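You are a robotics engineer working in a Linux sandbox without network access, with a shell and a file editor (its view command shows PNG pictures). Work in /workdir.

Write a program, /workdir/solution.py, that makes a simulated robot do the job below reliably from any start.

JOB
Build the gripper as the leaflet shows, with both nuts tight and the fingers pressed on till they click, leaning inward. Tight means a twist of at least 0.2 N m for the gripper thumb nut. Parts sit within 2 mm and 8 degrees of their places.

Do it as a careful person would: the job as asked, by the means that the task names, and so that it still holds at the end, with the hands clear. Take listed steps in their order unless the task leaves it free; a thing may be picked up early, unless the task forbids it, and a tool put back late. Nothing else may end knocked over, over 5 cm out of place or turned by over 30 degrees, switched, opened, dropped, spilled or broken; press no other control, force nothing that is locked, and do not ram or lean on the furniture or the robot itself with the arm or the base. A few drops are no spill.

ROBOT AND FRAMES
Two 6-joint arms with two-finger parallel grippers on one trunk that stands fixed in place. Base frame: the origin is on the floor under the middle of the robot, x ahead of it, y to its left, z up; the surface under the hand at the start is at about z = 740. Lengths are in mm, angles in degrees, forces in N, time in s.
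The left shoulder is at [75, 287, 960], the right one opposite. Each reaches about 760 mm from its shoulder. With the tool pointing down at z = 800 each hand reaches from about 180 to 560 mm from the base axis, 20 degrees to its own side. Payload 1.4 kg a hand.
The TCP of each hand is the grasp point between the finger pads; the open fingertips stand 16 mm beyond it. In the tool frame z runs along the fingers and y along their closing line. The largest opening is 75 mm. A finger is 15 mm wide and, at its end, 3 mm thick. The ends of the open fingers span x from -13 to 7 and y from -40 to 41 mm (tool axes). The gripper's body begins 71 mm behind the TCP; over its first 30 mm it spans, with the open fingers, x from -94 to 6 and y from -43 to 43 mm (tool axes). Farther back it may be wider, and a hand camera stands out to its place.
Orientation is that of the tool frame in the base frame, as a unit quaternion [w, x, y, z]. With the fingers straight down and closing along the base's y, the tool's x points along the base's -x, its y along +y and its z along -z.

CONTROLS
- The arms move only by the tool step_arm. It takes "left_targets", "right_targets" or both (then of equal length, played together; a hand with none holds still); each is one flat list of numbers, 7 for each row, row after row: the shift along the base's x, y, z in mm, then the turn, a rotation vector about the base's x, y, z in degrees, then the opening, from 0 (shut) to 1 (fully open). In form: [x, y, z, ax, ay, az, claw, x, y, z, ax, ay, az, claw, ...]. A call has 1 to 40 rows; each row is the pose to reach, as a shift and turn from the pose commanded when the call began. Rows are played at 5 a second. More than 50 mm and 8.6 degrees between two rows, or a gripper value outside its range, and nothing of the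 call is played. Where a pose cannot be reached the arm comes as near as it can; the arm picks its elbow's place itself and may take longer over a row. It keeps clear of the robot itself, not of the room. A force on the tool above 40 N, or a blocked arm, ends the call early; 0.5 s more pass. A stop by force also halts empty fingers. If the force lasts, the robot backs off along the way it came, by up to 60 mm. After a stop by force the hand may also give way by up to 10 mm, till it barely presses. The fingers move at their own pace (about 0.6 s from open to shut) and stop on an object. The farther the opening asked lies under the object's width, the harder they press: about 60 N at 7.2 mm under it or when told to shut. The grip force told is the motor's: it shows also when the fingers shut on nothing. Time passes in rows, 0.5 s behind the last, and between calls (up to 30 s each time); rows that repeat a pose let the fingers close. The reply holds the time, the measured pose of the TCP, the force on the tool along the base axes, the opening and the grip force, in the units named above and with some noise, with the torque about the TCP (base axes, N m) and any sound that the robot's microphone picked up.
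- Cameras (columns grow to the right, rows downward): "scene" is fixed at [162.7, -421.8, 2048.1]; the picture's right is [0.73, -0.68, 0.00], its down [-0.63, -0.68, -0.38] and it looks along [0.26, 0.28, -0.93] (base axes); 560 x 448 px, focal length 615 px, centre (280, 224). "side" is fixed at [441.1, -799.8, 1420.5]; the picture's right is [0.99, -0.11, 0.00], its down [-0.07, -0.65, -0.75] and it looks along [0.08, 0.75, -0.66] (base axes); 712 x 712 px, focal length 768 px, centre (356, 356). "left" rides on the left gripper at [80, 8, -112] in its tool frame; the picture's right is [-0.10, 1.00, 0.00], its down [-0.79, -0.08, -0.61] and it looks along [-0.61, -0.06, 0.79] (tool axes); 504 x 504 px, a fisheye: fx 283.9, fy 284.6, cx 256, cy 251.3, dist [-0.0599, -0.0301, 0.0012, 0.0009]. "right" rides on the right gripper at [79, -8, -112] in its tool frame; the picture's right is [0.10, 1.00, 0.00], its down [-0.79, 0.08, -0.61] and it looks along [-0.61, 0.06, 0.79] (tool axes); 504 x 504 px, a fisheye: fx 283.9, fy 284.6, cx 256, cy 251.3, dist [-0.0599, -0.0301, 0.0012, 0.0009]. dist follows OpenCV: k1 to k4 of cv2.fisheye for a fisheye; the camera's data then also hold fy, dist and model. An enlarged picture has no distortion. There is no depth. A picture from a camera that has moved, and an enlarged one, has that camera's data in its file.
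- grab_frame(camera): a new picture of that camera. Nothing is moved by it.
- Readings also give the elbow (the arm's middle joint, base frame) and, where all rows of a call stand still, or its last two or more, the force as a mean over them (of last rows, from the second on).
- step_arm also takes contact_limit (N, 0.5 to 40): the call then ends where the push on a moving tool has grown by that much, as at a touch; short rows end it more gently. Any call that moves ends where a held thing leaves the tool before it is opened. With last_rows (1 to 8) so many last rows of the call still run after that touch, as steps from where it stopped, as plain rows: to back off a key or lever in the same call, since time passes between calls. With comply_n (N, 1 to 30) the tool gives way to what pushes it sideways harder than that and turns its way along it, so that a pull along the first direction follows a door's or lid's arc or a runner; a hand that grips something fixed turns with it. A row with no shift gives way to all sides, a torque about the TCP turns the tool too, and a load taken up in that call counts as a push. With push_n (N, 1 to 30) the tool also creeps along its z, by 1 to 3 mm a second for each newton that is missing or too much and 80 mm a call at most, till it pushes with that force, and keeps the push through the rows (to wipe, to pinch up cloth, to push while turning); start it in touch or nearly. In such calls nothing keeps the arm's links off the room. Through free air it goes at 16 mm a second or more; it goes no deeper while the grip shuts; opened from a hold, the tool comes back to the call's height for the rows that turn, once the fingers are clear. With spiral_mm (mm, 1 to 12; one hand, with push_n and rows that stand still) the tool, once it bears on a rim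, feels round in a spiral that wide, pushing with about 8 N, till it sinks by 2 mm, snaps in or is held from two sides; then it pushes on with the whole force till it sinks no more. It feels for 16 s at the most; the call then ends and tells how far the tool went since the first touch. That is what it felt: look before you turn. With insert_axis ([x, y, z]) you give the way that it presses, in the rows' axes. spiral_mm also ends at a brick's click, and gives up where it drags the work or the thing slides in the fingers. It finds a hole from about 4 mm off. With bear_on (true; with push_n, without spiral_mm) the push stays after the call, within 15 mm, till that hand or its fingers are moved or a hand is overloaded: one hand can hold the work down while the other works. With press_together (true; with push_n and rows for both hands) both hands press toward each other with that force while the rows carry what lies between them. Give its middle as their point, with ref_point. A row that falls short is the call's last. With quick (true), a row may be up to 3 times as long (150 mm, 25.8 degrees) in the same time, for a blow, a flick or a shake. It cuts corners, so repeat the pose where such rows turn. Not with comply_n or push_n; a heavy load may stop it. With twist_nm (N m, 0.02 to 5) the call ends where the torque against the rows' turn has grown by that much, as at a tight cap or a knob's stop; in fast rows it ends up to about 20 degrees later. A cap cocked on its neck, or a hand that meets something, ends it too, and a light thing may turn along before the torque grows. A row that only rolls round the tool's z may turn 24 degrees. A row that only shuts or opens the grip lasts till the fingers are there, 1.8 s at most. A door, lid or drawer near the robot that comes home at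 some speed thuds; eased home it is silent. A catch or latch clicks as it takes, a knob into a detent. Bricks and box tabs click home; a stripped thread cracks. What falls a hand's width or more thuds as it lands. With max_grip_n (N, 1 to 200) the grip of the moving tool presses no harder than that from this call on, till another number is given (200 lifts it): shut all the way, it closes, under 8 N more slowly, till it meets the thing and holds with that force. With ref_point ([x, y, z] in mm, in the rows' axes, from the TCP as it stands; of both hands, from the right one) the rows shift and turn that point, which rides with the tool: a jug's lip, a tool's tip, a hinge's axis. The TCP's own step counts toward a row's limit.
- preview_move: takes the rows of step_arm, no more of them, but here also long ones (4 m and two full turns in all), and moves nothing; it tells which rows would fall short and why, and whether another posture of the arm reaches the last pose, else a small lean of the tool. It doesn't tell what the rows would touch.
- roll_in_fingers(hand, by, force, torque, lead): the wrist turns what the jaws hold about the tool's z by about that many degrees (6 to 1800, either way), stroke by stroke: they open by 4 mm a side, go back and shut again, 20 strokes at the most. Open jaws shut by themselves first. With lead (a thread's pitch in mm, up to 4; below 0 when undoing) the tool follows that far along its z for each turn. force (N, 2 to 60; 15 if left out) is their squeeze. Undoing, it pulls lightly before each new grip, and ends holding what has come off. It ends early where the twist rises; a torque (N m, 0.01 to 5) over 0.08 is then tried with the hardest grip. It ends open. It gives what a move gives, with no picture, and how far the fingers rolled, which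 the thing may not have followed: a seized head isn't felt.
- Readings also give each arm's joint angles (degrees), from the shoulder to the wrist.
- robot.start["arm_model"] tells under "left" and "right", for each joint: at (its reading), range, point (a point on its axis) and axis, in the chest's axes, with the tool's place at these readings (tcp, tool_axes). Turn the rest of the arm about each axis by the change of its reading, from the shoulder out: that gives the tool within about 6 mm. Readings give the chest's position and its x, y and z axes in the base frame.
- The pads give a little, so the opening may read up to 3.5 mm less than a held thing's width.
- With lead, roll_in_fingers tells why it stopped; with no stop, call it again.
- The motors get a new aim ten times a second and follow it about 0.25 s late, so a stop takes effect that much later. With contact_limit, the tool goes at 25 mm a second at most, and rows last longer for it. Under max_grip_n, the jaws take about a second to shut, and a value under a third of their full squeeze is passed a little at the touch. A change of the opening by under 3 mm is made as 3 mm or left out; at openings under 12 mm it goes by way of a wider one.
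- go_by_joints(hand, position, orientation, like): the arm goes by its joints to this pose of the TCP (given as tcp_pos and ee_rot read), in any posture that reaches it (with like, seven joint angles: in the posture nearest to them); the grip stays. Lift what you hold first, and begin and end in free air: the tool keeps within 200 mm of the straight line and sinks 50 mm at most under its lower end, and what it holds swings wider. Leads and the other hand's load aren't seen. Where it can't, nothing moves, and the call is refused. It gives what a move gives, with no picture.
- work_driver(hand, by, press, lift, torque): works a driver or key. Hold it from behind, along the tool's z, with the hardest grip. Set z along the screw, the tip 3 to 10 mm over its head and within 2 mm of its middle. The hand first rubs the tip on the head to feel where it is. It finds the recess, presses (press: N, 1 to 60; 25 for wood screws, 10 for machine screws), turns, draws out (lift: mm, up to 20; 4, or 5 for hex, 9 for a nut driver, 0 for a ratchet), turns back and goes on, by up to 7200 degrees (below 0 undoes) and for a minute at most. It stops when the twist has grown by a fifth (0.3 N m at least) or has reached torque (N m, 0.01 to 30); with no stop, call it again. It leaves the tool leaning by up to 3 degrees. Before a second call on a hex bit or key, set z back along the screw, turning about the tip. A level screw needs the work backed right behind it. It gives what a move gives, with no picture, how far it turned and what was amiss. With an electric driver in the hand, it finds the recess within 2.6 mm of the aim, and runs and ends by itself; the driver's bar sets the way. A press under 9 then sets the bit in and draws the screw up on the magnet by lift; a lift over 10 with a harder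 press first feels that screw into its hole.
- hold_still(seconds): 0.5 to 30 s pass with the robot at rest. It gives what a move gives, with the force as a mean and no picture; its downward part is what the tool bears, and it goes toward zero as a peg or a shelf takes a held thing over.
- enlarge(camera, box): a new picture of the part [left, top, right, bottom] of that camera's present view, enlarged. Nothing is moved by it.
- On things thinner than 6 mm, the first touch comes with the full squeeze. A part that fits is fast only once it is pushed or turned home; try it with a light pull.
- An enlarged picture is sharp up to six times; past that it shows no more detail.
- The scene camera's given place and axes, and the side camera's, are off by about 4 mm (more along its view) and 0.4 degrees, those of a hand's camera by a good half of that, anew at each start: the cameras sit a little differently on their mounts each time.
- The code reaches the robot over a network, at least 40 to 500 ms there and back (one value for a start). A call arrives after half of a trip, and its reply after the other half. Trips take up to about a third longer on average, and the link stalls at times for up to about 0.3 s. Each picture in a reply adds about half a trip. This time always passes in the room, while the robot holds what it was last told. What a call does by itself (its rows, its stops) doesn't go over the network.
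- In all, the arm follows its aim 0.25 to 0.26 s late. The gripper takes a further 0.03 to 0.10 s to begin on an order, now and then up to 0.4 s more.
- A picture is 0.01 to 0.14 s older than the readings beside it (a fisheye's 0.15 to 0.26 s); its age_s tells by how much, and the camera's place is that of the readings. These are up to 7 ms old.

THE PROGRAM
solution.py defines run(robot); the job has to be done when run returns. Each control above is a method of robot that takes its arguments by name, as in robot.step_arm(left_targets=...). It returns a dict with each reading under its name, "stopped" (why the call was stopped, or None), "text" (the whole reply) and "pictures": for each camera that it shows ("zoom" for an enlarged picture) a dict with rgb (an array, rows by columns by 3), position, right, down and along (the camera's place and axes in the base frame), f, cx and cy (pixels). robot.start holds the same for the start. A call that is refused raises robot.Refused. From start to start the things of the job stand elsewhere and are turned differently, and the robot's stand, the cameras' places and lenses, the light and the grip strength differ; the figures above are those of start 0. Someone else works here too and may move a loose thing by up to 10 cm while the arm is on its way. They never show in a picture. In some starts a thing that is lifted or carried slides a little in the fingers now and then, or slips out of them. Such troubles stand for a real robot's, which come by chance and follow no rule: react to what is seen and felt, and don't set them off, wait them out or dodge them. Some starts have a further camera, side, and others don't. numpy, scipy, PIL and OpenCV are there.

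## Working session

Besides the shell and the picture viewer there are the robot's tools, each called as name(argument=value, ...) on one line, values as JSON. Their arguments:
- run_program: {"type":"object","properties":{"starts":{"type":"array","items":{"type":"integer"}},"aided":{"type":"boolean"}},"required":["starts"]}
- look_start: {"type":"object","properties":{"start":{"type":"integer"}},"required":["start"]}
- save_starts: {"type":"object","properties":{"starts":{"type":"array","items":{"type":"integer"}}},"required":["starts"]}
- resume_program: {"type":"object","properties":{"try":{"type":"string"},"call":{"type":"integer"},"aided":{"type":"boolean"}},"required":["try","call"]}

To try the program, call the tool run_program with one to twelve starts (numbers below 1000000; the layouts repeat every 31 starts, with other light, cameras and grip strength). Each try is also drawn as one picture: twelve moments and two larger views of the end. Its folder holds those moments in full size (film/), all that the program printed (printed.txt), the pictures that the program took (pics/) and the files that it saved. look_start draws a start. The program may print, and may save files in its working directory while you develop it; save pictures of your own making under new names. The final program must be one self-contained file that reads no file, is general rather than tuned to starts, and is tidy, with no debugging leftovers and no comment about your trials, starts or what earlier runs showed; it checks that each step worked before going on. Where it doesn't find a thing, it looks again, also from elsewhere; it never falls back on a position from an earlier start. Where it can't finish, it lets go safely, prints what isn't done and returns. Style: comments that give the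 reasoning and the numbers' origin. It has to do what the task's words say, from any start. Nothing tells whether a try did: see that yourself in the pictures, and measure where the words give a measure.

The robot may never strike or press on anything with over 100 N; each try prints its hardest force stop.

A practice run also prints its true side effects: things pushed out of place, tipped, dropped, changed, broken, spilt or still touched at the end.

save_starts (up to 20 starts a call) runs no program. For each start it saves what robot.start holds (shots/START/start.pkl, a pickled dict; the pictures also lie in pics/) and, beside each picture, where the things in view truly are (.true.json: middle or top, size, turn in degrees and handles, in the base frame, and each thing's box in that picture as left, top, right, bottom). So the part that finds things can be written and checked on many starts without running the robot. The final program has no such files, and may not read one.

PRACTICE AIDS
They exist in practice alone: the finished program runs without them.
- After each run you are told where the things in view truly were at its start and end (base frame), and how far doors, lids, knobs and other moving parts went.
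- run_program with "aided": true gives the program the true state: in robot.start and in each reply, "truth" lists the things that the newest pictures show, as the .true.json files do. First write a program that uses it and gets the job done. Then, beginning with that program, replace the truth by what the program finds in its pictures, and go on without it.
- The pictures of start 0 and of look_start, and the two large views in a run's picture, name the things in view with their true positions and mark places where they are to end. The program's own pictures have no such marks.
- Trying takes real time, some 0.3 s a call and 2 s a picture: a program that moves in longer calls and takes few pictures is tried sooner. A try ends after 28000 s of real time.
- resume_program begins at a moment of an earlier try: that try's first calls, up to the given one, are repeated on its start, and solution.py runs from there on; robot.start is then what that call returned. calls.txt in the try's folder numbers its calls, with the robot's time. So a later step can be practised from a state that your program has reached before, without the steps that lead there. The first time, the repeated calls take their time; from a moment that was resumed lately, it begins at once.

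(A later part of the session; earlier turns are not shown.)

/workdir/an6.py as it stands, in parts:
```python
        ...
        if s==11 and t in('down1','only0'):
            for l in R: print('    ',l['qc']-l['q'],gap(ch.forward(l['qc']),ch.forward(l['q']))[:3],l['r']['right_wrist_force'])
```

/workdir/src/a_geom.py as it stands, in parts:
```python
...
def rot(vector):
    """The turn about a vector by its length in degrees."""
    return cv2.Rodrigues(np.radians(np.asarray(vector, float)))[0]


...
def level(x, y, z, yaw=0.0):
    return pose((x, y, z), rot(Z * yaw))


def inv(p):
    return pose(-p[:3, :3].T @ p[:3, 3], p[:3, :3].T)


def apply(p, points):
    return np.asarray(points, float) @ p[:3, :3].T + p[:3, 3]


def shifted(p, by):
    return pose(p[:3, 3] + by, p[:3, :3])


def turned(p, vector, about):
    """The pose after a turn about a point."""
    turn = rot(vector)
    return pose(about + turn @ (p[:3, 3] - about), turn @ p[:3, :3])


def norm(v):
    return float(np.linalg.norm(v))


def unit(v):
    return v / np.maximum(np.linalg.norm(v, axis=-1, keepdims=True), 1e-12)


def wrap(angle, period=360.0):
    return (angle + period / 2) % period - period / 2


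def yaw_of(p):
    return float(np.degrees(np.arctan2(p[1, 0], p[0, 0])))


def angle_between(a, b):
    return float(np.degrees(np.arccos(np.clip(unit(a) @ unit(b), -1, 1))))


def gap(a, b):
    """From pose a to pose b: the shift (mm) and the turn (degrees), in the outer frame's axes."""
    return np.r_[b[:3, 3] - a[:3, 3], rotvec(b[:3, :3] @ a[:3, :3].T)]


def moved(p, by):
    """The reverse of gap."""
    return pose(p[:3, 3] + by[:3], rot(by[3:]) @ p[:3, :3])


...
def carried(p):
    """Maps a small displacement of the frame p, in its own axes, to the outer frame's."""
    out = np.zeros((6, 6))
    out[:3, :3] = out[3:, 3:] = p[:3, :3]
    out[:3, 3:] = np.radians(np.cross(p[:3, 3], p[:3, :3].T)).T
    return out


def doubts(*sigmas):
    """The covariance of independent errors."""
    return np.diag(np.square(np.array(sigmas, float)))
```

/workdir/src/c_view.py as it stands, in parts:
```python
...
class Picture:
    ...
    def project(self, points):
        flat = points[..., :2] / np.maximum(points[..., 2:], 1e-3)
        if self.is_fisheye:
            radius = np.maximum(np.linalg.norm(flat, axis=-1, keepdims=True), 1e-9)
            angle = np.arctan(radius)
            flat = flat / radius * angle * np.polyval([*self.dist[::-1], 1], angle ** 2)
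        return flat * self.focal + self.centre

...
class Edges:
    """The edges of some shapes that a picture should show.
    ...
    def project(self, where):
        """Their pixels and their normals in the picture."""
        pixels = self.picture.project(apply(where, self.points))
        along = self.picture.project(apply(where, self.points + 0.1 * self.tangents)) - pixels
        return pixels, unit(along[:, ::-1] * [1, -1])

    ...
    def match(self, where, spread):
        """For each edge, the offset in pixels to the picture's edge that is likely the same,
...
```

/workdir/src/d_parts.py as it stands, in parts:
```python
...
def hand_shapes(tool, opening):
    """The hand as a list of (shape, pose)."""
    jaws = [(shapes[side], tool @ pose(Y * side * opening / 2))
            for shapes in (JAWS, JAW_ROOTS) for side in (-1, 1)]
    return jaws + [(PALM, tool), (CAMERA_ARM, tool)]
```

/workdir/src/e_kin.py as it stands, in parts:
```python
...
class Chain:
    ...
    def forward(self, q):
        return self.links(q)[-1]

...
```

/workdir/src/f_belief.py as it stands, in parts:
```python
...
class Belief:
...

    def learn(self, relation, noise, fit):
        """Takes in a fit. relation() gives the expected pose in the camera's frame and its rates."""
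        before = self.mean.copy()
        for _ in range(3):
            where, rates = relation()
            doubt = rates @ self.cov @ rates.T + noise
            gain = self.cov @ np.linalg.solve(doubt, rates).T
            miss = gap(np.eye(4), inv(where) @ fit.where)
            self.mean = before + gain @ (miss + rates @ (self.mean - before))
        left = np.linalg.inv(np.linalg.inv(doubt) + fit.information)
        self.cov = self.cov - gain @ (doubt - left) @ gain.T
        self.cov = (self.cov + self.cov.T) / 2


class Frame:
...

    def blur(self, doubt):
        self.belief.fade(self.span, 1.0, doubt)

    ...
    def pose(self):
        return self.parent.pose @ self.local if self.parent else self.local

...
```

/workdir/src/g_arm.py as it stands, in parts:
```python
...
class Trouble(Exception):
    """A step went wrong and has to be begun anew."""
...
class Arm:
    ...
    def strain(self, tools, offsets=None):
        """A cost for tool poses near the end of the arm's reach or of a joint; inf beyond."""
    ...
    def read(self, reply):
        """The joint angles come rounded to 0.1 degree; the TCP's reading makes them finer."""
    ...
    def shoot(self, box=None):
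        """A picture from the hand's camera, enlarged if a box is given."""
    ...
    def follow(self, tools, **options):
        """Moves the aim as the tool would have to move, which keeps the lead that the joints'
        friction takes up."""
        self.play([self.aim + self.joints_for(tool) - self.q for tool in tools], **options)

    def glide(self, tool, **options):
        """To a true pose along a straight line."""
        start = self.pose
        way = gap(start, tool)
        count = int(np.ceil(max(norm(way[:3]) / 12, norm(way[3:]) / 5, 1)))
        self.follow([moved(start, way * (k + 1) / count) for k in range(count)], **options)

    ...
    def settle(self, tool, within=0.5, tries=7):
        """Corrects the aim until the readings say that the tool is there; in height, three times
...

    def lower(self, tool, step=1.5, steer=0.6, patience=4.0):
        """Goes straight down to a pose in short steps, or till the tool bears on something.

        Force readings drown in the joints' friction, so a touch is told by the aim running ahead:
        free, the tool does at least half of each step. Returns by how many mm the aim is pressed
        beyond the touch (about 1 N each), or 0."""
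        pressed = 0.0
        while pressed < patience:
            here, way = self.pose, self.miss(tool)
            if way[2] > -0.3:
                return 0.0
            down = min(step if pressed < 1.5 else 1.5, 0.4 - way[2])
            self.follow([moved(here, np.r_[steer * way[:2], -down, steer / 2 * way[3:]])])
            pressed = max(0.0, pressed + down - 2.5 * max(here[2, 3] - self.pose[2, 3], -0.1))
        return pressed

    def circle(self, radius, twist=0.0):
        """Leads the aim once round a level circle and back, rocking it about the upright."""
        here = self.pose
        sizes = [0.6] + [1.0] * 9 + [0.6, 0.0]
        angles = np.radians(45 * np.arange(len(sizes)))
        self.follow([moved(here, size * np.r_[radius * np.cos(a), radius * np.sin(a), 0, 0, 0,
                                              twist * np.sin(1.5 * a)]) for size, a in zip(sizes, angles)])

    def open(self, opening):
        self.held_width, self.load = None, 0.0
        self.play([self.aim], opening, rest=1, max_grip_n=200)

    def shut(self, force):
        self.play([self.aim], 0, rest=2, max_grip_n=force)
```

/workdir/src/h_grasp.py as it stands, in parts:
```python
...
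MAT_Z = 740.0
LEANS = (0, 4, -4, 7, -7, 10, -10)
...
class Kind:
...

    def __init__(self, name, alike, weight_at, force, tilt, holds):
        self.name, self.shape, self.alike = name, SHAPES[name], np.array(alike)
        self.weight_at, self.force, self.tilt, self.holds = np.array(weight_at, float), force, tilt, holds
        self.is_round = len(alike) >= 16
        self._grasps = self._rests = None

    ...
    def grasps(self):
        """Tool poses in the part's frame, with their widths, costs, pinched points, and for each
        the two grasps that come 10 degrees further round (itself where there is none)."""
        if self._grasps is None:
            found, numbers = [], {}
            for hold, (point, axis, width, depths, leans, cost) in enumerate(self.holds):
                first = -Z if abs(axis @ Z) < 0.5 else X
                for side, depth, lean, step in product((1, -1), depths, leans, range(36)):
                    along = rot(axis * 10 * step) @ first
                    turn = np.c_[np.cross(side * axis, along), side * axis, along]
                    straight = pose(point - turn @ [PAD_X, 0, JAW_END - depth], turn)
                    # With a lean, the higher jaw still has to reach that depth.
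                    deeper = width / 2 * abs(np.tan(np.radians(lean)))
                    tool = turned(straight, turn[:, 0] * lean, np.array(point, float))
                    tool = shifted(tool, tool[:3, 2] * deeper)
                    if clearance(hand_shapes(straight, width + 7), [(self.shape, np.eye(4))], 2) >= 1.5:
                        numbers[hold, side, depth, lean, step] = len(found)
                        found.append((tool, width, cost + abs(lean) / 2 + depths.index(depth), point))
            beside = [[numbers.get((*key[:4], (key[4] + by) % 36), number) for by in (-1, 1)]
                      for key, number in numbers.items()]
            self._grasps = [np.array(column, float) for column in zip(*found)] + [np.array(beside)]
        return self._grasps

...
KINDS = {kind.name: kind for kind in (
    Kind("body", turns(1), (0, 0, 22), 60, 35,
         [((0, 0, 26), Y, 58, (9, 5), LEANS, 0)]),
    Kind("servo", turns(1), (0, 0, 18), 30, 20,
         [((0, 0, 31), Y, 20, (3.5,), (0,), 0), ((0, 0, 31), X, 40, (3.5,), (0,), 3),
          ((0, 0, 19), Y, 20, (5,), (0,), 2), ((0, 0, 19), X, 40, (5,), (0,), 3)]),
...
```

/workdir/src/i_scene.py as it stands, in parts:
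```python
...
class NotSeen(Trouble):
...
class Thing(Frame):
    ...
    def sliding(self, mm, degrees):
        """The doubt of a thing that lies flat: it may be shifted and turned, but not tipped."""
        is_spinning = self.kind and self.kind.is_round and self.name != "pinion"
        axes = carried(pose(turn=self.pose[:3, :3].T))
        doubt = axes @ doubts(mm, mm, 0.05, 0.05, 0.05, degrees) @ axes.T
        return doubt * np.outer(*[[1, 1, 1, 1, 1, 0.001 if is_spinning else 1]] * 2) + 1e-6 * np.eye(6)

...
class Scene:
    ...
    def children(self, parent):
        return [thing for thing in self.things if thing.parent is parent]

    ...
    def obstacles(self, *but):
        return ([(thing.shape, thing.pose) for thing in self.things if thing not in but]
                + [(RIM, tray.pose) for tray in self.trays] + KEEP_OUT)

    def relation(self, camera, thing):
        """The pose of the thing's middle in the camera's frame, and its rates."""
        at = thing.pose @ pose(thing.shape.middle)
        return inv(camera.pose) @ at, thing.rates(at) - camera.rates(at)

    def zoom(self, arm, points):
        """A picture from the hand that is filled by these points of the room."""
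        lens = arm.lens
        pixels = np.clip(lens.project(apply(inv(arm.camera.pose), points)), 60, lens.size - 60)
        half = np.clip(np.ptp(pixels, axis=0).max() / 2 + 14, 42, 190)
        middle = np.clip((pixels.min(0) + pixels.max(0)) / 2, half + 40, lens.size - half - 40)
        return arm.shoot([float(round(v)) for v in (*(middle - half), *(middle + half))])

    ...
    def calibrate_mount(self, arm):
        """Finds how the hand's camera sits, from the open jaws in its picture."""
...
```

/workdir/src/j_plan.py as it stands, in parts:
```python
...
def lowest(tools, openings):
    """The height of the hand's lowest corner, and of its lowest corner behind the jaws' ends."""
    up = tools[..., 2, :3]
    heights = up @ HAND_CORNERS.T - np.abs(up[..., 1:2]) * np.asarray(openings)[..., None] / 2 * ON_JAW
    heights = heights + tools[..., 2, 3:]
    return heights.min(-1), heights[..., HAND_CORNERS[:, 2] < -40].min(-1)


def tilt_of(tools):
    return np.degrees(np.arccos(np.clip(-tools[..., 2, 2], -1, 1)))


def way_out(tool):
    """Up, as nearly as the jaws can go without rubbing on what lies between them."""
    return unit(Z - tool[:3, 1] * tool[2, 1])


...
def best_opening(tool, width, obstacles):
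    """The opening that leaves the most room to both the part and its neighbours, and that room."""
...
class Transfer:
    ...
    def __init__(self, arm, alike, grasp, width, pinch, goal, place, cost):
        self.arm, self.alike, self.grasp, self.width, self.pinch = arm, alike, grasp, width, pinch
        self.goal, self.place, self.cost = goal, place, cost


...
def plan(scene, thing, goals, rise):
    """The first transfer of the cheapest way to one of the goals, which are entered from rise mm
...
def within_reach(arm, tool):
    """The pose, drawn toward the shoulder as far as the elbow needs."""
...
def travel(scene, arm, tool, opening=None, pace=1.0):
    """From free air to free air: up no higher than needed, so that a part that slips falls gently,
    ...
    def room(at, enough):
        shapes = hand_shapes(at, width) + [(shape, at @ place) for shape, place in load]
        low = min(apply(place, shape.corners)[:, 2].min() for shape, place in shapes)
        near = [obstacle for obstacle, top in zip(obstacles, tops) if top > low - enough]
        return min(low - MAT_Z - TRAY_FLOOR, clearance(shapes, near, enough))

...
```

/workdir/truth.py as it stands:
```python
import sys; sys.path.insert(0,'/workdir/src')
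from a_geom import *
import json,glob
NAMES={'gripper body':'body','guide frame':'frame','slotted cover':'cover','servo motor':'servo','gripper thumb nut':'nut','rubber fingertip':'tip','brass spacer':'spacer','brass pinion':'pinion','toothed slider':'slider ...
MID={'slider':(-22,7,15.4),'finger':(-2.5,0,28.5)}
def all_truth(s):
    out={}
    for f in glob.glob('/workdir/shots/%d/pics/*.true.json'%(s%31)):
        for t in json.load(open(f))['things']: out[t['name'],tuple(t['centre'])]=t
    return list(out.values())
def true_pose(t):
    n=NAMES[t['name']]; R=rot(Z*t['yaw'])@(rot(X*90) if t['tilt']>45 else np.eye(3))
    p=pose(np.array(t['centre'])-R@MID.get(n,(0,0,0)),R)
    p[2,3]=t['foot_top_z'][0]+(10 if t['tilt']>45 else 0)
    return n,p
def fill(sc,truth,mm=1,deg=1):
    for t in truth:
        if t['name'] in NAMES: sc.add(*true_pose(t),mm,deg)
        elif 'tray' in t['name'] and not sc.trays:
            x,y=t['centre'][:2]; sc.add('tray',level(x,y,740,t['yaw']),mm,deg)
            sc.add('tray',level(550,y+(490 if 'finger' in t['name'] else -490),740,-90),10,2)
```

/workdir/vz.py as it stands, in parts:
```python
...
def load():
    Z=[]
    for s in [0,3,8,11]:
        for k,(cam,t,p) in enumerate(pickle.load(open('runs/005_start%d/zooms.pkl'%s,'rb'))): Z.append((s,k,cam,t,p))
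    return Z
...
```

```bash
cd /workdir; python - <<'E'
s=open('src/f_belief.py').read()
s=s.replace('''    def learn(self, relation, noise, fit):''','''    def replace(self, span, rates, doubt):
        """Some unknowns give way to new ones, which depend on all the old ones by these rates."""
        shared = rates @ self.cov
        self.cov[span], self.cov[:, span] = shared, shared.T
        self.cov[span, span] = shared @ rates.T + doubt
        self.mean[span] = 0

    def learn(self, relation, noise, fit):''')
s=s.replace('''    def blur(self, doubt):''','''    def hand_over(self, parent, place, kept, doubt):
        """It now lies at that place of the room and rides with another parent. kept maps its old
        error against that parent to the new one, and doubt is added, both in the room's axes."""
        axes = carried(pose(turn=place[:3, :3]))
        rates = self.rates(place) - (parent.rates(place) if parent else 0)
        self.belief.replace(self.span, axes.T @ kept @ axes @ rates, axes.T @ doubt @ axes)
        self.parent, self.nominal = parent, inv(parent.pose) @ place if parent else place

    def blur(self, doubt):''')
open('src/f_belief.py','w').write(s)
E
cat > src/k_skill.py <<'E'
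from j_plan import *
# ---------------------------------------------------------------------------------------------
# Skills: look, pick up, put down, fit in
# ---------------------------------------------------------------------------------------------
def in_axes(place, matrix):
    """A 6 x 6 matrix that is given in the axes of that pose, in the room's axes."""
    axes = carried(pose(turn=place[:3, :3]))
    return axes @ matrix @ axes.T


def corners_of(thing, grow=0.0):
    shape = thing.shape
    return apply(thing.pose, shape.middle + (shape.half + grow) * list(product((-1, 1), repeat=3)))


def doubt_between(scene, arm, thing):
    """One sigma in mm of where the thing is, as the hand's camera sees it."""
    rates = scene.relation(arm.camera, thing)[1][:3]
    return float(np.sqrt(np.linalg.eigvalsh(rates @ scene.belief.cov @ rates.T)[-1]))


def park(scene, arm):
    """Out to its own side, clear of the other arm's work and of the scene camera's view."""
    place = pose((260, 430 * arm.side, 980), rot(Z * 30 * arm.side) @ rot(Y * 180))
    if norm(gap(arm.pose, place)[:3]) > 60:
        travel(scene, arm, place, pace=1.3)


def make_way(scene, arm):
    park(scene, scene.arms[scene.arms[0] is arm])


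def spot(scene, arm, thing, stray=None):
    """Measures a thing that lies loose or is built in."""
    margin = min(3 * doubt_between(scene, arm, thing), 40) + (6 if stray is None else 16)
    picture = scene.zoom(arm, corners_of(thing, margin))
    if not scene.measure(arm.camera, [picture], thing, scene.children(thing), stray):
        raise NotSeen(f"the {thing.name} isn't where it was")
    return picture


def check_grip(scene, arm, thing, picture=None):
    """Measures how the thing lies in the jaws. It can only have slid along the pads."""
    slide = thing.in_own_axes(in_axes(arm.pose, doubts(3, 0.05, 3, 0.3, 6, 0.3)), arm.pose[:3, 3])
    picture = picture or scene.zoom(arm, corners_of(thing, 8))
    if not scene.measure(arm.camera, [picture], thing, stray=slide):
        raise NotSeen(f"the {thing.name} isn't seen in the jaws")


def fetch(scene, thing, transfer):
    arm = transfer.arm
    make_way(scene, arm)

    def tool():
        return thing.pose @ transfer.alike @ transfer.grasp

    opening = best_opening(tool(), transfer.width, scene.obstacles(thing))[0]
    out = way_out(tool())
    beside = corners_of(thing)[:, 2].max() - lowest(tool(), opening)[0]
    travel(scene, arm, within_reach(arm, shifted(tool(), out * (beside + 22))), opening)
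    spot(scene, arm, thing, thing.sliding(6, 8))
    for height in (beside + 8, min(beside, 6)):
        arm.glide(shifted(tool(), out * height))
        arm.settle(shifted(tool(), out * height), 0.8)
        if height > 6:
            spot(scene, arm, thing)
    spot(scene, arm, thing)
    arm.lower(tool(), way=out)
    arm.settle(tool(), 0.5, 3)
    arm.shut(thing.kind.force)
    if not -4.5 < arm.width - transfer.width < 2:
        width = arm.width
        let_go(scene, arm, opening, beside + 15)
        thing.blur(thing.sliding(4, 10))
        raise Trouble(f"the jaws shut to {width:.1f} mm on the {thing.name}")
    # The pads square the thing up and centre it; of a lean they may take out any share.
    held = thing.pose @ transfer.alike
    tool_now = arm.pose
    pinch, axis = apply(held, transfer.pinch), held[:3, :3] @ transfer.axis
    axis = axis * np.sign(axis @ tool_now[:3, 1])
    squaring = np.degrees(np.cross(axis, tool_now[:3, 1])) @ tool_now[:3, :3]
    lean = abs(squaring[0])
    held = turned(held, tool_now[:3, :3] @ (squaring * [0.5, 0, 1]), pinch)
    held = shifted(held, tool_now[:3, 1] * ((tool_now[:3, 3] - pinch) @ tool_now[:3, 1]))
    to_thing = carried(pose(pinch - held[:3, 3], tool_now[:3, :3]))
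    thing.hand_over(arm, held, to_thing @ np.diag([1, 0, 1, 0.3, 1, 0]) @ np.linalg.inv(to_thing),
                    to_thing @ doubts(0.25, 0.15, 0.25, 0.4 + lean / 2, 1.0, 0.4) @ to_thing.T)
    arm.held_width, arm.load = arm.width, thing.kind.mass
    arm.glide(shifted(tool_now, out * 30), pace=0.3)
    check_grip(scene, arm, thing)


def let_go(scene, arm, opening, rise):
    arm.open(opening)
    start = arm.pose
    out = way_out(start)
    # A rising tool is drawn some 3 mm toward the shoulder, so the first steps are steered.
    for height in (4, 9, 16, 26):
        if height < rise:
            arm.glide(shifted(start, out * height))
    arm.glide(within_reach(arm, shifted(start, out * rise)))


def release(scene, arm, thing, parent, place, kept, doubt):
    """Lets go of the thing, which comes to rest at that place, and rises clear of it."""
    opening = best_opening(arm.pose, arm.held_width + 1, scene.obstacles(thing))[0]
    rise = corners_of(thing)[:, 2].max() - lowest(arm.pose, opening)[0] + 20
    thing.hand_over(parent, place, kept, doubt)
    let_go(scene, arm, opening, rise)


def resting(thing, place, floor):
    """The pose in which a thing that is let go at this place comes to lie."""
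    kind = thing.kind
    ups = np.vstack([(rest @ kind.alike)[:, 2, :3] for rest in kind.rests])
    up = place[:3, :3] @ ups[(ups @ place[2, :3]).argmax()]
    corners = apply(place, thing.shape.corners)
    foot = corners[corners[:, 2] < corners[:, 2].min() + 0.5].mean(0)
    place = turned(place, unit(np.cross(up, Z)) * angle_between(up, Z), foot)
    return shifted(place, Z * (floor - apply(place, thing.shape.corners)[:, 2].min()))


def set_down(scene, arm, thing, place):
    """On the mat."""
    def tool():
        held = place @ inv(thing.local)
        under = min(apply(place, thing.shape.corners)[:, 2].min(), lowest(held, arm.width + 8)[0] - 1)
        return shifted(held, Z * (MAT_Z - under))

    travel(scene, arm, shifted(tool(), Z * 25), pace=0.8)
    check_grip(scene, arm, thing)
    arm.glide(shifted(tool(), Z * 9))
    arm.settle(shifted(tool(), Z * 8), 1.0)
    arm.ease(arm.lower(shifted(tool(), -6 * Z), patience=3))
    lies = resting(thing, thing.pose, MAT_Z)
    release(scene, arm, thing, None, lies, np.diag([1, 1, 0, 0, 0, 1]), doubts(1, 1, 0.05, 0.05, 0.05, 2))
    spot(scene, arm, thing, thing.sliding(5, 10))


def sight(scene, arm, thing, mate, mouth):
    """Measures the held thing and its mate in one picture. mouth is where they meet first."""
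    body = mate.parent or mate
    points = np.vstack([corners_of(thing, 4), mouth + 26 * np.array(list(product((-1, 1), repeat=3)))])
    picture = scene.zoom(arm, points)
    check_grip(scene, arm, thing, picture)
    found = scene.measure(arm.camera, [picture], body, scene.children(body), body.sliding(2, 2),
                          loose=0.1 * (mate is not body))
    if mate is not body:
        found = scene.measure(arm.camera, [picture], mate) or found
    return found


def survey_body(scene, arm, body):
    """Measures all that is built so far."""
    picture = scene.zoom(arm, corners_of(body, 10))
    if not scene.measure(arm.camera, [picture], body, scene.children(body), body.sliding(5, 5), loose=0.05):
        raise NotSeen("the body isn't where it was")


def fit_in(scene, arm, thing, mate, seat, entry, push=4.0):
    """Lowers the held thing to seat(), its pose in the room; it meets its mate entry mm above."""
    def tool(height):
        return shifted(seat() @ inv(thing.local), Z * height)

    # From beside the seat the held thing hides little, and two lines of sight give the height.
    aside = unit(tool(0)[:3, 1] * [1, 1, 0])
    aside = min((aside, -aside), key=lambda way: arm.strain(shifted(tool(entry + 30), 55 * way)))
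    body = mate.parent or mate
    top = max(corners_of(t)[:, 2].max() for t in (body, *scene.children(body)))
    over = max(top - seat()[2, 3], entry) + 18
    travel(scene, arm, within_reach(arm, shifted(tool(over), 55 * aside)), pace=0.8)
    survey_body(scene, arm, body)
    check_grip(scene, arm, thing)
    arm.glide(tool(over))
    for height, within in ((entry + 14, 1.0), (entry + 4, 0.4)):
        arm.glide(tool(height + 1))
        arm.settle(tool(height), within)
        sight(scene, arm, thing, mate, seat()[:3, 3] + Z * entry)
    arm.settle(tool(entry + 3), 0.35)
    radii = [1.5, 2.5, 3.5, 4.5]
    while True:
        pressed = arm.lower(tool(-3), step=1.5)
        height = thing.pose[2, 3] - seat()[2, 3]
        note("lowered", thing.name, "pressed", pressed, "left", gap(seat(), thing.pose))
        if height < 1.5:
            break
        if not radii:
            raise Trouble(f"the {thing.name} doesn't go in")
        arm.circle(radii.pop(0), 2.0)
        pressed = arm.ease(pressed, keep=2)
    arm.ease(pressed)
    release(scene, arm, thing, body, seat(), np.zeros((6, 6)), doubts(0.3, 0.3, 0.2, 0.3, 0.3, 0.5))
    survey_body(scene, arm, body)
    spot(scene, arm, thing, doubts(0.5, 0.5, 4, 2, 2, 2))


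def note(*words):
    pass
E
python - <<'E'
s=open('/workdir/src/g_arm.py').read()
old=s[s.index("    def lower("):s.index("    def circle(")]
new='''    def lower(self, tool, step=1.5, steer=0.6, patience=4.0, way=Z):
        """Goes down to a pose in short steps, against that way, or till the tool bears on something.

        Force readings drown in the joints' friction, so a touch is told by the aim running ahead:
        free, the tool does at least half of each step. Returns by how many mm the aim is pressed
        beyond the touch (about 1 N each), or 0."""
        pressed = 0.0
        while pressed < patience:
            here, miss = self.pose, self.miss(tool)
            left = -miss[2] / way[2]
            if left < 0.3:
                return 0.0
            down = min(step if pressed < 1.5 else 1.5, left + 0.4)
            self.follow([moved(here, np.r_[steer * (miss[:3] + left * way) - down * way, steer / 2 * miss[3:]])])
            pressed = max(0.0, pressed + down - 2.5 * max(here[2, 3] - self.pose[2, 3], -0.1))
        return pressed

    def ease(self, pressed, keep=0.0):
        """Takes back the push that lower has left."""
        if pressed > keep:
            self.follow([shifted(self.pose, Z * (pressed - keep))])
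        return min(pressed, keep)

'''
s=s.replace(old,new)
open('/workdir/src/g_arm.py','w').write(s)

s=open('/workdir/src/h_grasp.py').read()
s=s.replace('''    def __init__(self, name, alike, weight_at, force, tilt, holds):
        self.name, self.shape, self.alike = name, SHAPES[name], np.array(alike)
''','''    def __init__(self, name, alike, weight_at, force, tilt, holds, mass=0.0):
        self.name, self.shape, self.alike, self.mass = name, SHAPES[name], np.array(alike), mass
''')
s=s.replace("found.append((tool, width, cost + abs(lean) / 2 + depths.index(depth), point))","found.append((tool, width, cost + abs(lean) / 2 + depths.index(depth), (point, axis)))")
s=s.replace("[((0, 0, 26), Y, 58, (9, 5), LEANS, 0)]),","[((0, 0, 26), Y, 58, (9, 5), LEANS, 0)], mass=0.5),")
open('/workdir/src/h_grasp.py','w').write(s)

s=open('/workdir/src/j_plan.py').read()
s=s.replace('''        self.arm, self.alike, self.grasp, self.width, self.pinch = arm, alike, grasp, width, pinch
''','''        self.arm, self.alike, self.grasp, self.width = arm, alike, grasp, width
        self.pinch, self.axis = pinch
''')
open('/workdir/src/j_plan.py','w').write(s)

s=open('/workdir/src/f_belief.py').read()
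s=s.replace('''    def blur(self, doubt):''','''    def in_own_axes(self, doubt, about):
        """A doubt that is given in the room's axes, with its turns about a point of the room."""
        rates = carried(inv(self.pose) @ pose(about))
        return rates @ doubt @ rates.T

    def blur(self, doubt):''')
open('/workdir/src/f_belief.py','w').write(s)
E
cat > dev.py <<'E'
"""Development harness: logging, overlays, checkpoints."""
import sys, os, time, pickle, traceback
os.environ.setdefault('OMP_NUM_THREADS','1'); os.environ.setdefault('OPENBLAS_NUM_THREADS','1')
sys.path.insert(0,'/workdir/src'); sys.path.insert(0,'/workdir')
import importlib, glob
MODS=[importlib.import_module(os.path.basename(f)[:-3]) for f in sorted(glob.glob('/workdir/src/[a-z]_*.py'))]
globals().update({k:v for k,v in vars(MODS[-1]).items() if not k.startswith('__')})
import truth as TR
cv2.setNumThreads(1)
np.set_printoptions(precision=2,suppress=True,linewidth=200)
STATE={'calls':0,'t0':time.time(),'pic':0,'time':0,'truth':None,'log':None}
def fmt(w):
    if isinstance(w,(float,np.floating)): return '%.2f'%w
    if isinstance(w,np.ndarray): return '['+' '.join('%.2f'%v for v in w.ravel())+']'
    return str(w)
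def note(*words):
    if STATE['log'] is None: STATE['log']=open('log.txt','a')
    STATE['log'].write('%d t%.0f r%.0f '%(STATE['calls'],STATE['time'],time.time()-STATE['t0'])+' '.join(map(fmt,words))+'\n'); STATE['log'].flush()
for m in MODS: m.note=note
class Proxy:
    def __init__(s,robot): s.__dict__['robot']=robot; s.__dict__['start']=robot.start; s.__dict__['Refused']=robot.Refused
    def __getattr__(s,name):
        f=getattr(s.robot,name)
        def call(**k):
            r=f(**k); STATE['calls']+=1; STATE['time']=r.get('time_s',STATE['time'])
            if r.get('truth'): STATE['truth']=r['truth']
            for line in r['text'].split('\n'):
                if any(w in line.lower() for w in('sound','click','thud','crack','heard')): note('  SOUND',line[:200],[k for k in r if 'sound' in k])
            if r.get('stopped'): note('  STOP',r['stopped'])
            return r
        return call
def overlay(picture,where,parts,screens,name,label=''):
    im=cv2.cvtColor(picture.rgb,cv2.COLOR_RGB2BGR).copy(); e=Edges(picture,where,parts,screens)
    if len(e):
        px,_=e.project(where); sure=e.match(where,1.3)[2]
        for p,s in zip(px,sure): cv2.circle(im,tuple(int(round(v*4)) for v in p),4,(0,255,0) if s>0.3 else (255,0,255),-1,cv2.LINE_AA,2)
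    cv2.putText(im,label,(4,im.shape[0]-8),0,0.6,(0,255,255),2)
    os.makedirs('ov',exist_ok=True); cv2.imwrite('ov/%s.jpg'%name,im)
_measure=Scene.measure
def measure(self,camera,pictures,thing,company=(),stray=None,*a,**k):
    before=inv(camera.pose)@thing.pose@pose(thing.shape.middle); t=time.process_time()
    fit=_measure(self,camera,pictures,thing,company,stray,*a,**k)
    after=inv(camera.pose)@thing.pose@pose(thing.shape.middle); STATE['pic']+=1
    R=camera.pose[:3,:3]; g=gap(before,after); g=np.r_[R@g[:3],R@g[3:]]
    rates=self.relation(camera,thing)[1]; Rt=thing.pose[:3,:3]; sd=np.sqrt(np.diag(Rt@rates[:3]@self.belief.cov@rates[:3].T@Rt.T))
    note('  m%d'%STATE['pic'],thing.name,'+%d'%len(company),'held' if isinstance(thing.parent,Arm) else '', 'q %.2f n %d'%(fit.quality,fit.count) if fit else 'NONE','d',g,'sd',sd,'cpu %.1f'%(time.process_time()-t))
    to=inv(camera.pose); parts=[(t.shape,inv(after)@to@t.pose) for t in (thing,*company)]
    screens=[(t.shape,to@t.pose) for t in self.things if t is not thing and t not in company]
    if isinstance(camera.parent,Arm): screens+=[(s,to@p) for s,p in hand_shapes(camera.parent.pose,camera.parent.width)[:-1]]
    overlay(pictures[0],after,parts,screens,'%04d'%STATE['pic'],'%d %s %s'%(STATE['pic'],thing.name,'%.2f'%fit.quality if fit else 'NONE'))
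    return fit
Scene.measure=measure
_play=Arm.play
def play(self,*a,**k):
    p0=self.pose; aim0=self.chain.forward(self.aim)
    try: return _play(self,*a,**k)
    finally:
        if STATE.get('verbose',True):
            p=self.pose; note('    ',self.hand[0],'at',p[:3,3],'moved',gap(p0,p),'aim+',gap(aim0,self.chain.forward(self.aim))[:3],'lead',gap(self.chain.forward(self.q),self.chain.forward(self.aim))[:3],'w %.1f'%self.width,'F',np.array(self.reply[self.hand+'_wrist_force']),'T',np.array(self.reply[self.hand+'_wrist_torque']))
Arm.play=play
class Pick(pickle.Pickler):
    def persistent_id(s,o):
        if isinstance(o,Proxy): return 'robot'
        if isinstance(o,Kind): return 'kind:'+o.name
        if isinstance(o,Shape):
            for n,sh in SHAPES.items():
                if sh is o: return 'shape:'+n
def checkpoint(obj,label=''):
    os.makedirs('ck',exist_ok=True)
    with open('ck/%05d.pkl'%STATE['calls'],'wb') as f: Pick(f).dump((obj,{k:STATE[k] for k in('calls','pic','time')}))
    note('CHECKPOINT',STATE['calls'],label)
def restore(robot,run,call):
    class Un(pickle.Unpickler):
        def persistent_load(s,p):
            return robot if p=='robot' else KINDS[p[5:]] if p.startswith('kind:') else SHAPES[p[6:]]
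    obj,st=Un(open('/workdir/runs/%s/ck/%05d.pkl'%(run,call),'rb')).load(); STATE.update(st); return obj
def layout_of(robot):
    """Which of the saved layouts this start is (by the arms' start poses)."""
    best=[]
    for t in robot.start['truth']:
        if t['name']=='gripper body': c=np.array(t['centre'])
    for s in range(31):
        b=[t for t in TR.all_truth(s) if t['name']=='gripper body'][0]; best.append(norm(np.array(b['centre'])-c)+abs(wrap(b['yaw']-[t for t in robot.start['truth'] if t['name']=='gripper body'][0]['yaw'])))
    return int(np.argmin(best))
def true_gap(thing):
    """Nearest true thing of that name against the belief."""
    best=None
    for t in STATE['truth'] or []:
        if TR.NAMES.get(t['name'])==thing.name:
            d=norm(np.array(t['centre'])-apply(thing.pose,thing.shape.middle))
            if best is None or d<best[0]: best=(d,t)
    if best: note('  TRUTH',thing.name,best[1]['centre'],'yaw',best[1]['yaw'],'tilt',best[1]['tilt'],'z',best[1]['foot_top_z'],'belief',apply(thing.pose,thing.shape.middle),'yaw',yaw_of(thing.pose),'tilt',angle_between(thing.pose[:3,2],Z))
E
python - <<'E'
import sys; sys.path.insert(0,'/workdir')
from truth import *
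for s in (0,1): 
    for t in all_truth(s):
        if 'tray' in t['name'] or 'body' in t['name'] or 'cover' in t['name']: print(t)
print(sorted({t['name'] for s in range(31) for t in all_truth(s)}))
E
```

```text
{'name': 'gripper body', 'centre': [520.0, -96.0, 784.0], 'size': [152.0, 84.0, 88.0], 'yaw': -83.0, 'tilt': 0, 'foot_top_z': [740.0, 828.0], 'box': [193, 275, 220, 321]}
{'name': 'slotted cover', 'centre': [622.0, -345.0, 755.0], 'size': [152.0, 58.0, 6.0], 'yaw': -90.0, 'tilt': 0, 'foot_top_z': [752.0, 758.0], 'box': [81, 320, 100, 339]}
{'name': 'gripper drive tray', 'centre': [555.0, 154.0, 746.0], 'size': [240.0, 250.0, 12.0], 'yaw': -91.0, 'tilt': 0, 'foot_top_z': [740.0, 752.0], 'box': [236, 226, 378, 339]}
{'name': 'gripper body', 'centre': [468.0, -120.0, 784.0], 'size': [152.0, 84.0, 88.0], 'yaw': -74.0, 'tilt': 0, 'foot_top_z': [740.0, 828.0], 'box': [104, 232, 196, 298]}
{'name': 'slotted cover', 'centre': [622.0, -345.0, 755.0], 'size': [152.0, 58.0, 6.0], 'yaw': -90.0, 'tilt': 0, 'foot_top_z': [752.0, 758.0], 'box': [87, 297, 111, 319]}
{'name': 'gripper drive tray', 'centre': [550.0, 145.0, 746.0], 'size': [240.0, 250.0, 12.0], 'yaw': -90.0, 'tilt': 0, 'foot_top_z': [740.0, 752.0], 'box': [232, 234, 377, 337]}
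['brass pinion', 'brass spacer', 'gripper body', 'gripper drive tray', 'gripper finger', 'gripper finger tray', 'gripper thumb nut', 'guide frame', 'rubber fingertip', 'servo motor', 'slotted cover', 'toothed slider']
```

```bash
cd /workdir; python - <<'E'
import sys; sys.path.insert(0,'/workdir')
from truth import *
for s in range(31):
    print(s,[(t['name'][8:10],t['centre'][:2],t['yaw']) for t in all_truth(s) if 'tray' in t['name'] or 'cover' in t['name'] or 'frame' in t['name']])
E
```

```text
0 [('am', [622.0, 153.0], -91.0), ('co', [622.0, -345.0], -90.0), ('dr', [555.0, 154.0], -91.0)]
1 [('am', [618.0, 145.0], -90.0), ('co', [622.0, -345.0], -90.0), ('dr', [550.0, 145.0], -90.0)]
2 [('am', [618.0, 195.0], -90.0), ('co', [622.0, -295.0], -90.0), ('fi', [550.0, -295.0], -90.0)]
3 [('am', [625.0, 155.0], -89.0), ('co', [633.0, -338.0], -86.0), ('dr', [557.0, 154.0], -89.0)]
4 [('am', [622.0, 239.0], -91.0), ('co', [622.0, -245.0], -90.0), ('fi', [550.0, -245.0], -90.0)]
5 [('am', [618.0, 245.0], -90.0), ('co', [629.0, -239.0], -89.0), ('fi', [557.0, -239.0], -89.0)]
6 [('am', [618.0, 145.0], -90.0), ('co', [622.0, -345.0], -90.0), ('fi', [550.0, -345.0], -90.0)]
7 [('am', [618.0, 295.0], -90.0), ('co', [622.0, -195.0], -90.0), ('fi', [550.0, -195.0], -90.0)]
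8 [('am', [618.0, 245.0], -90.0), ('co', [622.0, -245.0], -90.0), ('fi', [550.0, -245.0], -90.0)]
9 [('am', [618.0, 245.0], -90.0), ('co', [622.0, -245.0], -90.0), ('fi', [550.0, -245.0], -90.0)]
10 [('am', [618.0, 245.0], -90.0), ('co', [622.0, -245.0], -90.0), ('dr', [550.0, 245.0], -90.0)]
11 [('am', [618.0, 245.0], -90.0), ('co', [622.0, -245.0], -90.0), ('fi', [550.0, -245.0], -90.0)]
12 [('am', [618.0, 195.0], -90.0), ('co', [629.0, -297.0], -89.0), ('fi', [557.0, -299.0], -89.0)]
13 [('am', [618.0, 195.0], -90.0), ('co', [622.0, -295.0], -90.0), ('fi', [550.0, -295.0], -90.0)]
14 [('am', [618.0, 245.0], -90.0), ('co', [622.0, -245.0], -90.0), ('dr', [550.0, 245.0], -90.0)]
15 [('am', [618.0, 245.0], -90.0), ('co', [622.0, -245.0], -90.0), ('fi', [550.0, -245.0], -90.0)]
16 [('am', [618.0, 195.0], -90.0), ('co', [622.0, -295.0], -90.0), ('fi', [550.0, -295.0], -90.0)]
17 [('am', [618.0, 245.0], -90.0), ('co', [622.0, -245.0], -90.0), ('fi', [550.0, -245.0], -90.0)]
18 [('am', [618.0, 245.0], -90.0), ('co', [622.0, -245.0], -90.0), ('dr', [550.0, 245.0], -90.0)]
19 [('am', [618.0, 345.0], -90.0), ('co', [622.0, -145.0], -90.0), ('dr', [550.0, 345.0], -90.0)]
20 [('am', [618.0, 245.0], -90.0), ('co', [622.0, -245.0], -90.0), ('fi', [550.0, -245.0], -90.0)]
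21 [('am', [618.0, 245.0], -90.0), ('co', [622.0, -245.0], -90.0), ('dr', [550.0, 245.0], -90.0)]
22 [('am', [618.0, 195.0], -90.0), ('co', [622.0, -295.0], -90.0), ('dr', [550.0, 195.0], -90.0)]
23 [('am', [618.0, 245.0], -90.0), ('co', [626.0, -247.0], -91.0), ('fi', [554.0, -246.0], -91.0)]
24 [('am', [618.0, 245.0], -90.0), ('co', [622.0, -245.0], -90.0), ('dr', [550.0, 245.0], -90.0)]
25 [('am', [618.0, 145.0], -90.0), ('co', [622.0, -345.0], -90.0), ('dr', [550.0, 145.0], -90.0)]
26 [('am', [618.0, 145.0], -90.0), ('co', [622.0, -345.0], -90.0), ('dr', [550.0, 145.0], -90.0)]
27 [('am', [618.0, 245.0], -90.0), ('co', [622.0, -245.0], -90.0), ('dr', [550.0, 245.0], -90.0)]
28 [('am', [618.0, 195.0], -90.0), ('co', [622.0, -295.0], -90.0), ('fi', [550.0, -295.0], -90.0)]
29 [('am', [618.0, 145.0], -90.0), ('co', [622.0, -345.0], -90.0), ('dr', [550.0, 145.0], -90.0)]
30 [('am', [618.0, 295.0], -90.0), ('co', [634.0, -200.0], -93.0), ('dr', [550.0, 295.0], -90.0)]
```

```bash
cd /workdir; cat > src/l_job.py <<'E'
from k_skill import *
# ---------------------------------------------------------------------------------------------
# The job
# ---------------------------------------------------------------------------------------------
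BENCH = (345.0, 0.0)      # here both hands reach all of the gripper with their tools upright


def orient(scene, arm):
    """At first the hand may be 30 mm from where it is read. A wide view of all things ties it to them."""
    tray = max(scene.trays, key=lambda tray: arm.side * tray.pose[1, 3])
    make_way(scene, arm)
    for x, z in ((400, 960), (470, 890)):
        turn = rot(Z * 20 * arm.side * (z < 900)) @ rot(Y * 170)
        travel(scene, arm, within_reach(arm, pose((x, 0.8 * tray.pose[1, 3], z), turn)), MOST_OPENING)
        if not scene.measure(arm.camera, [arm.shoot()], tray, scene.things, loose=1.0, least=0.2):
            raise NotSeen("the trays aren't seen from the hand")


def bring(scene, thing, goals, rise):
    """Gets the thing into a hand that can take it to one of the goals; tells the arm and the goal."""
    for _ in range(5):
        transfer = plan(scene, thing, goals, rise)
        if transfer is None:
            raise Trouble(f"neither hand can take the {thing.name}")
        note("PLAN", thing.name, transfer.arm.hand, "cost", transfer.cost, "width", transfer.width, "goal", transfer.goal, "tilt", tilt_of(thing.pose @ transfer.alike @ transfer.grasp), tilt_of(transfer.place @ transfer.grasp))
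        fetch(scene, thing, transfer)
        if transfer.goal is not None:
            return transfer.arm, transfer.goal
        set_down(scene, transfer.arm, thing, transfer.place)
    raise Trouble(f"the {thing.name} doesn't come to lie as planned")


def move_body(scene, body):
    goals = [level(*BENCH, MAT_Z, yaw) for yaw in (0, 90, 180, 270)]
    arm, goal = bring(scene, body, goals, 10)
    set_down(scene, arm, body, goals[goal])


def build_in(scene, name, mate, offset, entry):
    loose = [thing for thing in scene.things if thing.name == name and thing.parent is None]
    thing = loose[0]
    seats = [offset @ alike for alike in thing.kind.alike if alike[2, 2] > 0]
    arm, goal = bring(scene, thing, [mate.pose @ seat for seat in seats], entry)
    mark(scene, "held " + name)
    fit_in(scene, arm, thing, mate, lambda: mate.pose @ seats[goal], entry)
    return thing


def mark(scene, label):
    pass
E
cat >> dev.py <<'E'
def mark(scene,label): checkpoint(scene,label)
for m in MODS: m.mark=mark
def aided_scene(robot):
    sc=Scene(robot); s=layout_of(robot); note('layout',s)
    TR.fill(sc,TR.all_truth(s),0.6,1.0); return sc
def named(sc,name,parent=False): return [t for t in sc.things if t.name==name and (parent is False or t.parent is parent)]
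def guarded(f):
    def run(robot):
        try: f(Proxy(robot))
        except Exception as e:
            note('EXC',traceback.format_exc()); print(traceback.format_exc()[-600:])
        note('END'); print('calls',STATE['calls'],'real %.0f'%(time.time()-STATE['t0']),'cpu %.0f'%time.process_time())
    return run
E
cat > solution.py <<'E'
import sys; sys.path.insert(0,'/workdir')
from dev import *
@guarded
def run(robot):
    sc=aided_scene(robot)
    for arm in sc.arms:
        f=sc.calibrate_mount(arm); note('mount',f.quality,sc.belief.mean[arm.camera.span])
    for arm in sc.arms: orient(sc,arm)
    mark(sc,'oriented')
    body=named(sc,'body')[0]
    move_body(sc,body); true_gap(body)
    mark(sc,'body')
    t=build_in(sc,'servo',body,level(-10,0,16),24); true_gap(t)
    mark(sc,'servo')
E
```

```text
(no output)
```

run_program(starts=[0], aided=true)

```text
start 0: the program ran to its end; ended at 181 s after 155 calls; force stops 0; side effects: none; picture: runs/010_start0/film.png
truly, at the start (base frame, mm): gripper body middle [520.0, -96.0, 784.0], turned -83.0 degrees; servo motor middle [548.0, 89.0, 770.0], turned -91.0 degrees; guide frame middle [622.0, 153.0, 752.0], turned -91.0 degrees; brass pinion middle [530.0, 170.0, 749.0], turned 75.0 degrees; slotted cover middle [622.0, -345.0, 755.0], turned -90.0 degrees; brass spacer middle [551.0, 234.0, 750.0], turned -91.0 degrees; toothed slider middle [484.0, 177.0, 759.0], turned -91.0 degrees; rubber fingertip middle [474.0, -381.0, 757.0], turned -96.0 degrees; brass spacer middle [483.0, 236.0, 750.0], turned -91.0 degrees; toothed slider middle [482.0, 89.0, 759.0], turned -91.0 degrees; rubber fingertip middle [542.0, -350.0, 757.0], turned 145.0 degrees; gripper thumb nut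 middle [519.0, -390.0, 751.0], turned 5.0 degrees; gripper finger middle [545.0, -277.0, 772.0], turned -90.0 degrees; gripper thumb nut middle [531.0, -434.0, 751.0], turned 12.0 degrees; gripper finger middle [480.0, -266.0, 754.0], turned 22.0 degrees; gripper drive tray middle [555.0, 154.0, 746.0], turned -91.0 degrees
truly, at the end (base frame, mm): gripper body middle [351.0, -6.0, 784.0], turned 0.0 degrees; servo motor middle [341.0, -6.0, 782.0], turned 0.0 degrees; guide frame middle [622.0, 153.0, 752.0], turned -91.0 degrees; brass pinion middle [530.0, 170.0, 749.0], turned 75.0 degrees; slotted cover middle [622.0, -345.0, 755.0], turned -90.0 degrees; brass spacer middle [551.0, 234.0, 750.0], turned -91.0 degrees; toothed slider middle [484.0, 177.0, 759.0], turned -91.0 degrees; rubber fingertip middle [474.0, -381.0, 757.0], turned -96.0 degrees; brass spacer middle [483.0, 236.0, 750.0], turned -91.0 degrees; toothed slider middle [482.0, 89.0, 759.0], turned -91.0 degrees; rubber fingertip middle [542.0, -350.0, 757.0], turned 145.0 degrees; gripper thumb nut middle [519.0, -390.0, 751.0], turned 5.0 degrees; gripper finger middle [545.0, -277.0, 772.0], turned -90.0 degrees; gripper thumb nut middle [531.0, -434.0, 751.0], turned 12.0 degrees; gripper finger middle [480.0, -266.0, 754.0], turned 22.0 degrees; gripper drive tray middle [555.0, 154.0, 746.0], turned -91.0 degrees
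calls 155 real 129 cpu 5
```

```bash
cd /workdir; cat > lg.sh <<'E'
#!/bin/bash
# usage: lg.sh run [from_call to_call] ; without moves
grep -v '^[0-9]* t[0-9]* r[0-9]*      [lr] at' runs/$1/log.txt | awk -v a=${2:-0} -v b=${3:-999999} '($1>=a && $1<=b) || $1 !~ /^[0-9]+$/' | sed 's/ cpu [0-9.]*//; s/  */ /g'
E
cat > lv.sh <<'E'
#!/bin/bash
awk -v a=${2:-0} -v b=${3:-999999} '($1>=a && $1<=b)' runs/$1/log.txt | sed 's/ cpu [0-9.]*//; s/  */ /g; s/ T \[.*//; s/\(\.[0-9]\)[0-9]/\1/g; s/ t[0-9]* r[0-9]*//'
E
chmod +x lg.sh lv.sh; ./lg.sh 010_start0; ls runs/010_start0/ov | wc -l; head -3 runs/010_start0/calls.txt | cut -c1-200; tail -2 runs/010_start0/calls.txt | cut -c1-200
```

```text
0 t0 r0 layout 0
1 t0 r1 mount 0.57 [-0.77 -1.05 1.65 -0.89 -0.40 -0.04]
2 t0 r2 mount 0.54 [1.51 -0.49 1.79 -0.70 -0.35 0.10]
5 t8 r6 m1 tray +15 q 0.60 n 804 d [16.93 4.07 9.85 -0.25 -3.87 4.27] sd [1.25 1.13 1.32]
7 t12 r9 m2 tray +15 q 0.63 n 759 d [-0.87 1.28 -1.50 0.14 0.00 0.41] sd [0.92 1.01 1.04]
10 t21 r14 m3 tray +15 q 0.56 n 659 d [10.69 -2.25 8.21 -0.10 -2.98 -1.33] sd [1.25 1.14 1.32]
12 t24 r16 m4 tray +15 q 0.57 n 722 d [-4.68 -2.09 -2.46 -0.04 0.09 -0.43] sd [0.93 1.07 1.08]
12 t24 r16 CHECKPOINT 12 oriented
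12 t24 r17 PLAN body right cost 0.00 width 58.00 goal 0 tilt 0.00 0.00
14 t29 r20 m5 body +0 q 0.75 n 330 d [-10.31 4.89 3.18 -0.14 0.24 -0.04] sd [0.17 0.22 0.62]
23 t37 r24 m6 body +0 q 0.71 n 350 d [0.90 -1.10 0.47 -0.22 -0.26 -0.17] sd [0.13 0.15 0.30]
32 t46 r29 m7 body +0 q 0.72 n 257 d [1.12 0.29 -0.05 0.07 -0.00 -0.04] sd [0.14 0.16 0.29]
41 t55 r36 m8 body +0 held q 0.75 n 239 d [0.36 -1.02 -0.75 0.01 0.04 -0.24] sd [0.12 0.14 0.22]
43 t61 r42 m9 body +0 held q 0.71 n 242 d [0.10 0.05 -0.20 -0.03 -0.01 0.01] sd [0.10 0.09 0.17]
61 t78 r55 m10 body +0 q 0.73 n 331 d [-0.80 0.86 1.74 0.60 0.10 0.00] sd [0.16 0.13 0.34]
61 t78 r55 TRUTH body [351.0, -6.0, 784.0] yaw 0.00 tilt 0 z [740.0, 828.0] belief [345.28 -0.82 784.00] yaw -0.08 tilt 0.02
61 t78 r55 CHECKPOINT 61 body
61 t78 r55 PLAN servo left cost 14.59 width 20.00 goal 0 tilt 20.00 19.99
64 t90 r61 m11 servo +0 q 0.80 n 194 d [-5.54 -5.06 -1.26 0.09 0.59 -0.33] sd [0.13 0.36 0.46]
73 t98 r66 m12 servo +0 q 0.79 n 194 d [0.10 0.16 1.37 -0.04 -0.02 -0.07] sd [0.12 0.27 0.32]
81 t106 r70 m13 servo +0 q 0.78 n 187 d [-0.12 0.70 0.29 0.03 -0.06 0.12] sd [0.12 0.24 0.21]
90 t115 r78 m14 servo +0 held q 0.75 n 136 d [0.15 0.61 0.76 0.35 -0.17 -0.68] sd [0.11 0.24 0.21]
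90 t115 r78 CHECKPOINT 90 held servo
92 t122 r83 m15 body +0 q 0.70 n 426 d [6.85 -12.55 4.20 -0.64 -0.19 0.53] sd [0.27 0.24 0.43]
93 t122 r84 m16 servo +0 held q 0.76 n 136 d [-0.13 0.02 0.10 0.02 -0.01 -0.02] sd [0.17 0.08 0.15]
97 t127 r88 m17 servo +0 held q 0.77 n 133 d [-0.08 0.00 0.07 0.01 -0.00 -0.04] sd [0.15 0.07 0.12]
97 t127 r88 m18 body +0 q 0.65 n 204 d [0.96 -2.08 1.06 0.13 -0.15 -0.13] sd [0.18 0.12 0.17]
106 t135 r95 m19 servo +0 held q 0.75 n 117 d [-0.14 -0.01 0.09 -0.06 0.09 -0.04] sd [0.13 0.06 0.11]
106 t135 r95 m20 body +0 q 0.64 n 187 d [0.54 -0.79 0.93 -0.13 -0.11 0.11] sd [0.17 0.12 0.15]
140 t166 r117 lowered servo pressed 5.27 left [-0.03 -0.08 1.60 0.00 -0.10 -0.08]
146 t173 r122 lowered servo pressed 4.79 left [-0.29 0.33 1.12 0.03 -0.10 -0.86]
154 t180 r128 m21 body +1 q 0.77 n 453 d [0.39 -0.32 0.64 -0.05 -0.07 -0.02] sd [0.20 0.17 0.23]
155 t180 r129 m22 servo +0 q 0.77 n 102 d [0.06 -0.10 0.27 0.00 0.18 -0.57] sd [0.22 0.12 0.22]
155 t180 r129 TRUTH servo [341.0, -6.0, 782.0] yaw 0.00 tilt 0 z [756.0, 808.0] belief [337.27 -5.77 781.81] yaw -0.62 tilt 0.17
155 t180 r129 CHECKPOINT 155 servo
155 t180 r129 END
22
1 0.1 s enlarge
2 0.5 s enlarge
3 4.5 s step_arm
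154 180.6 s enlarge
155 180.9 s enlarge
```

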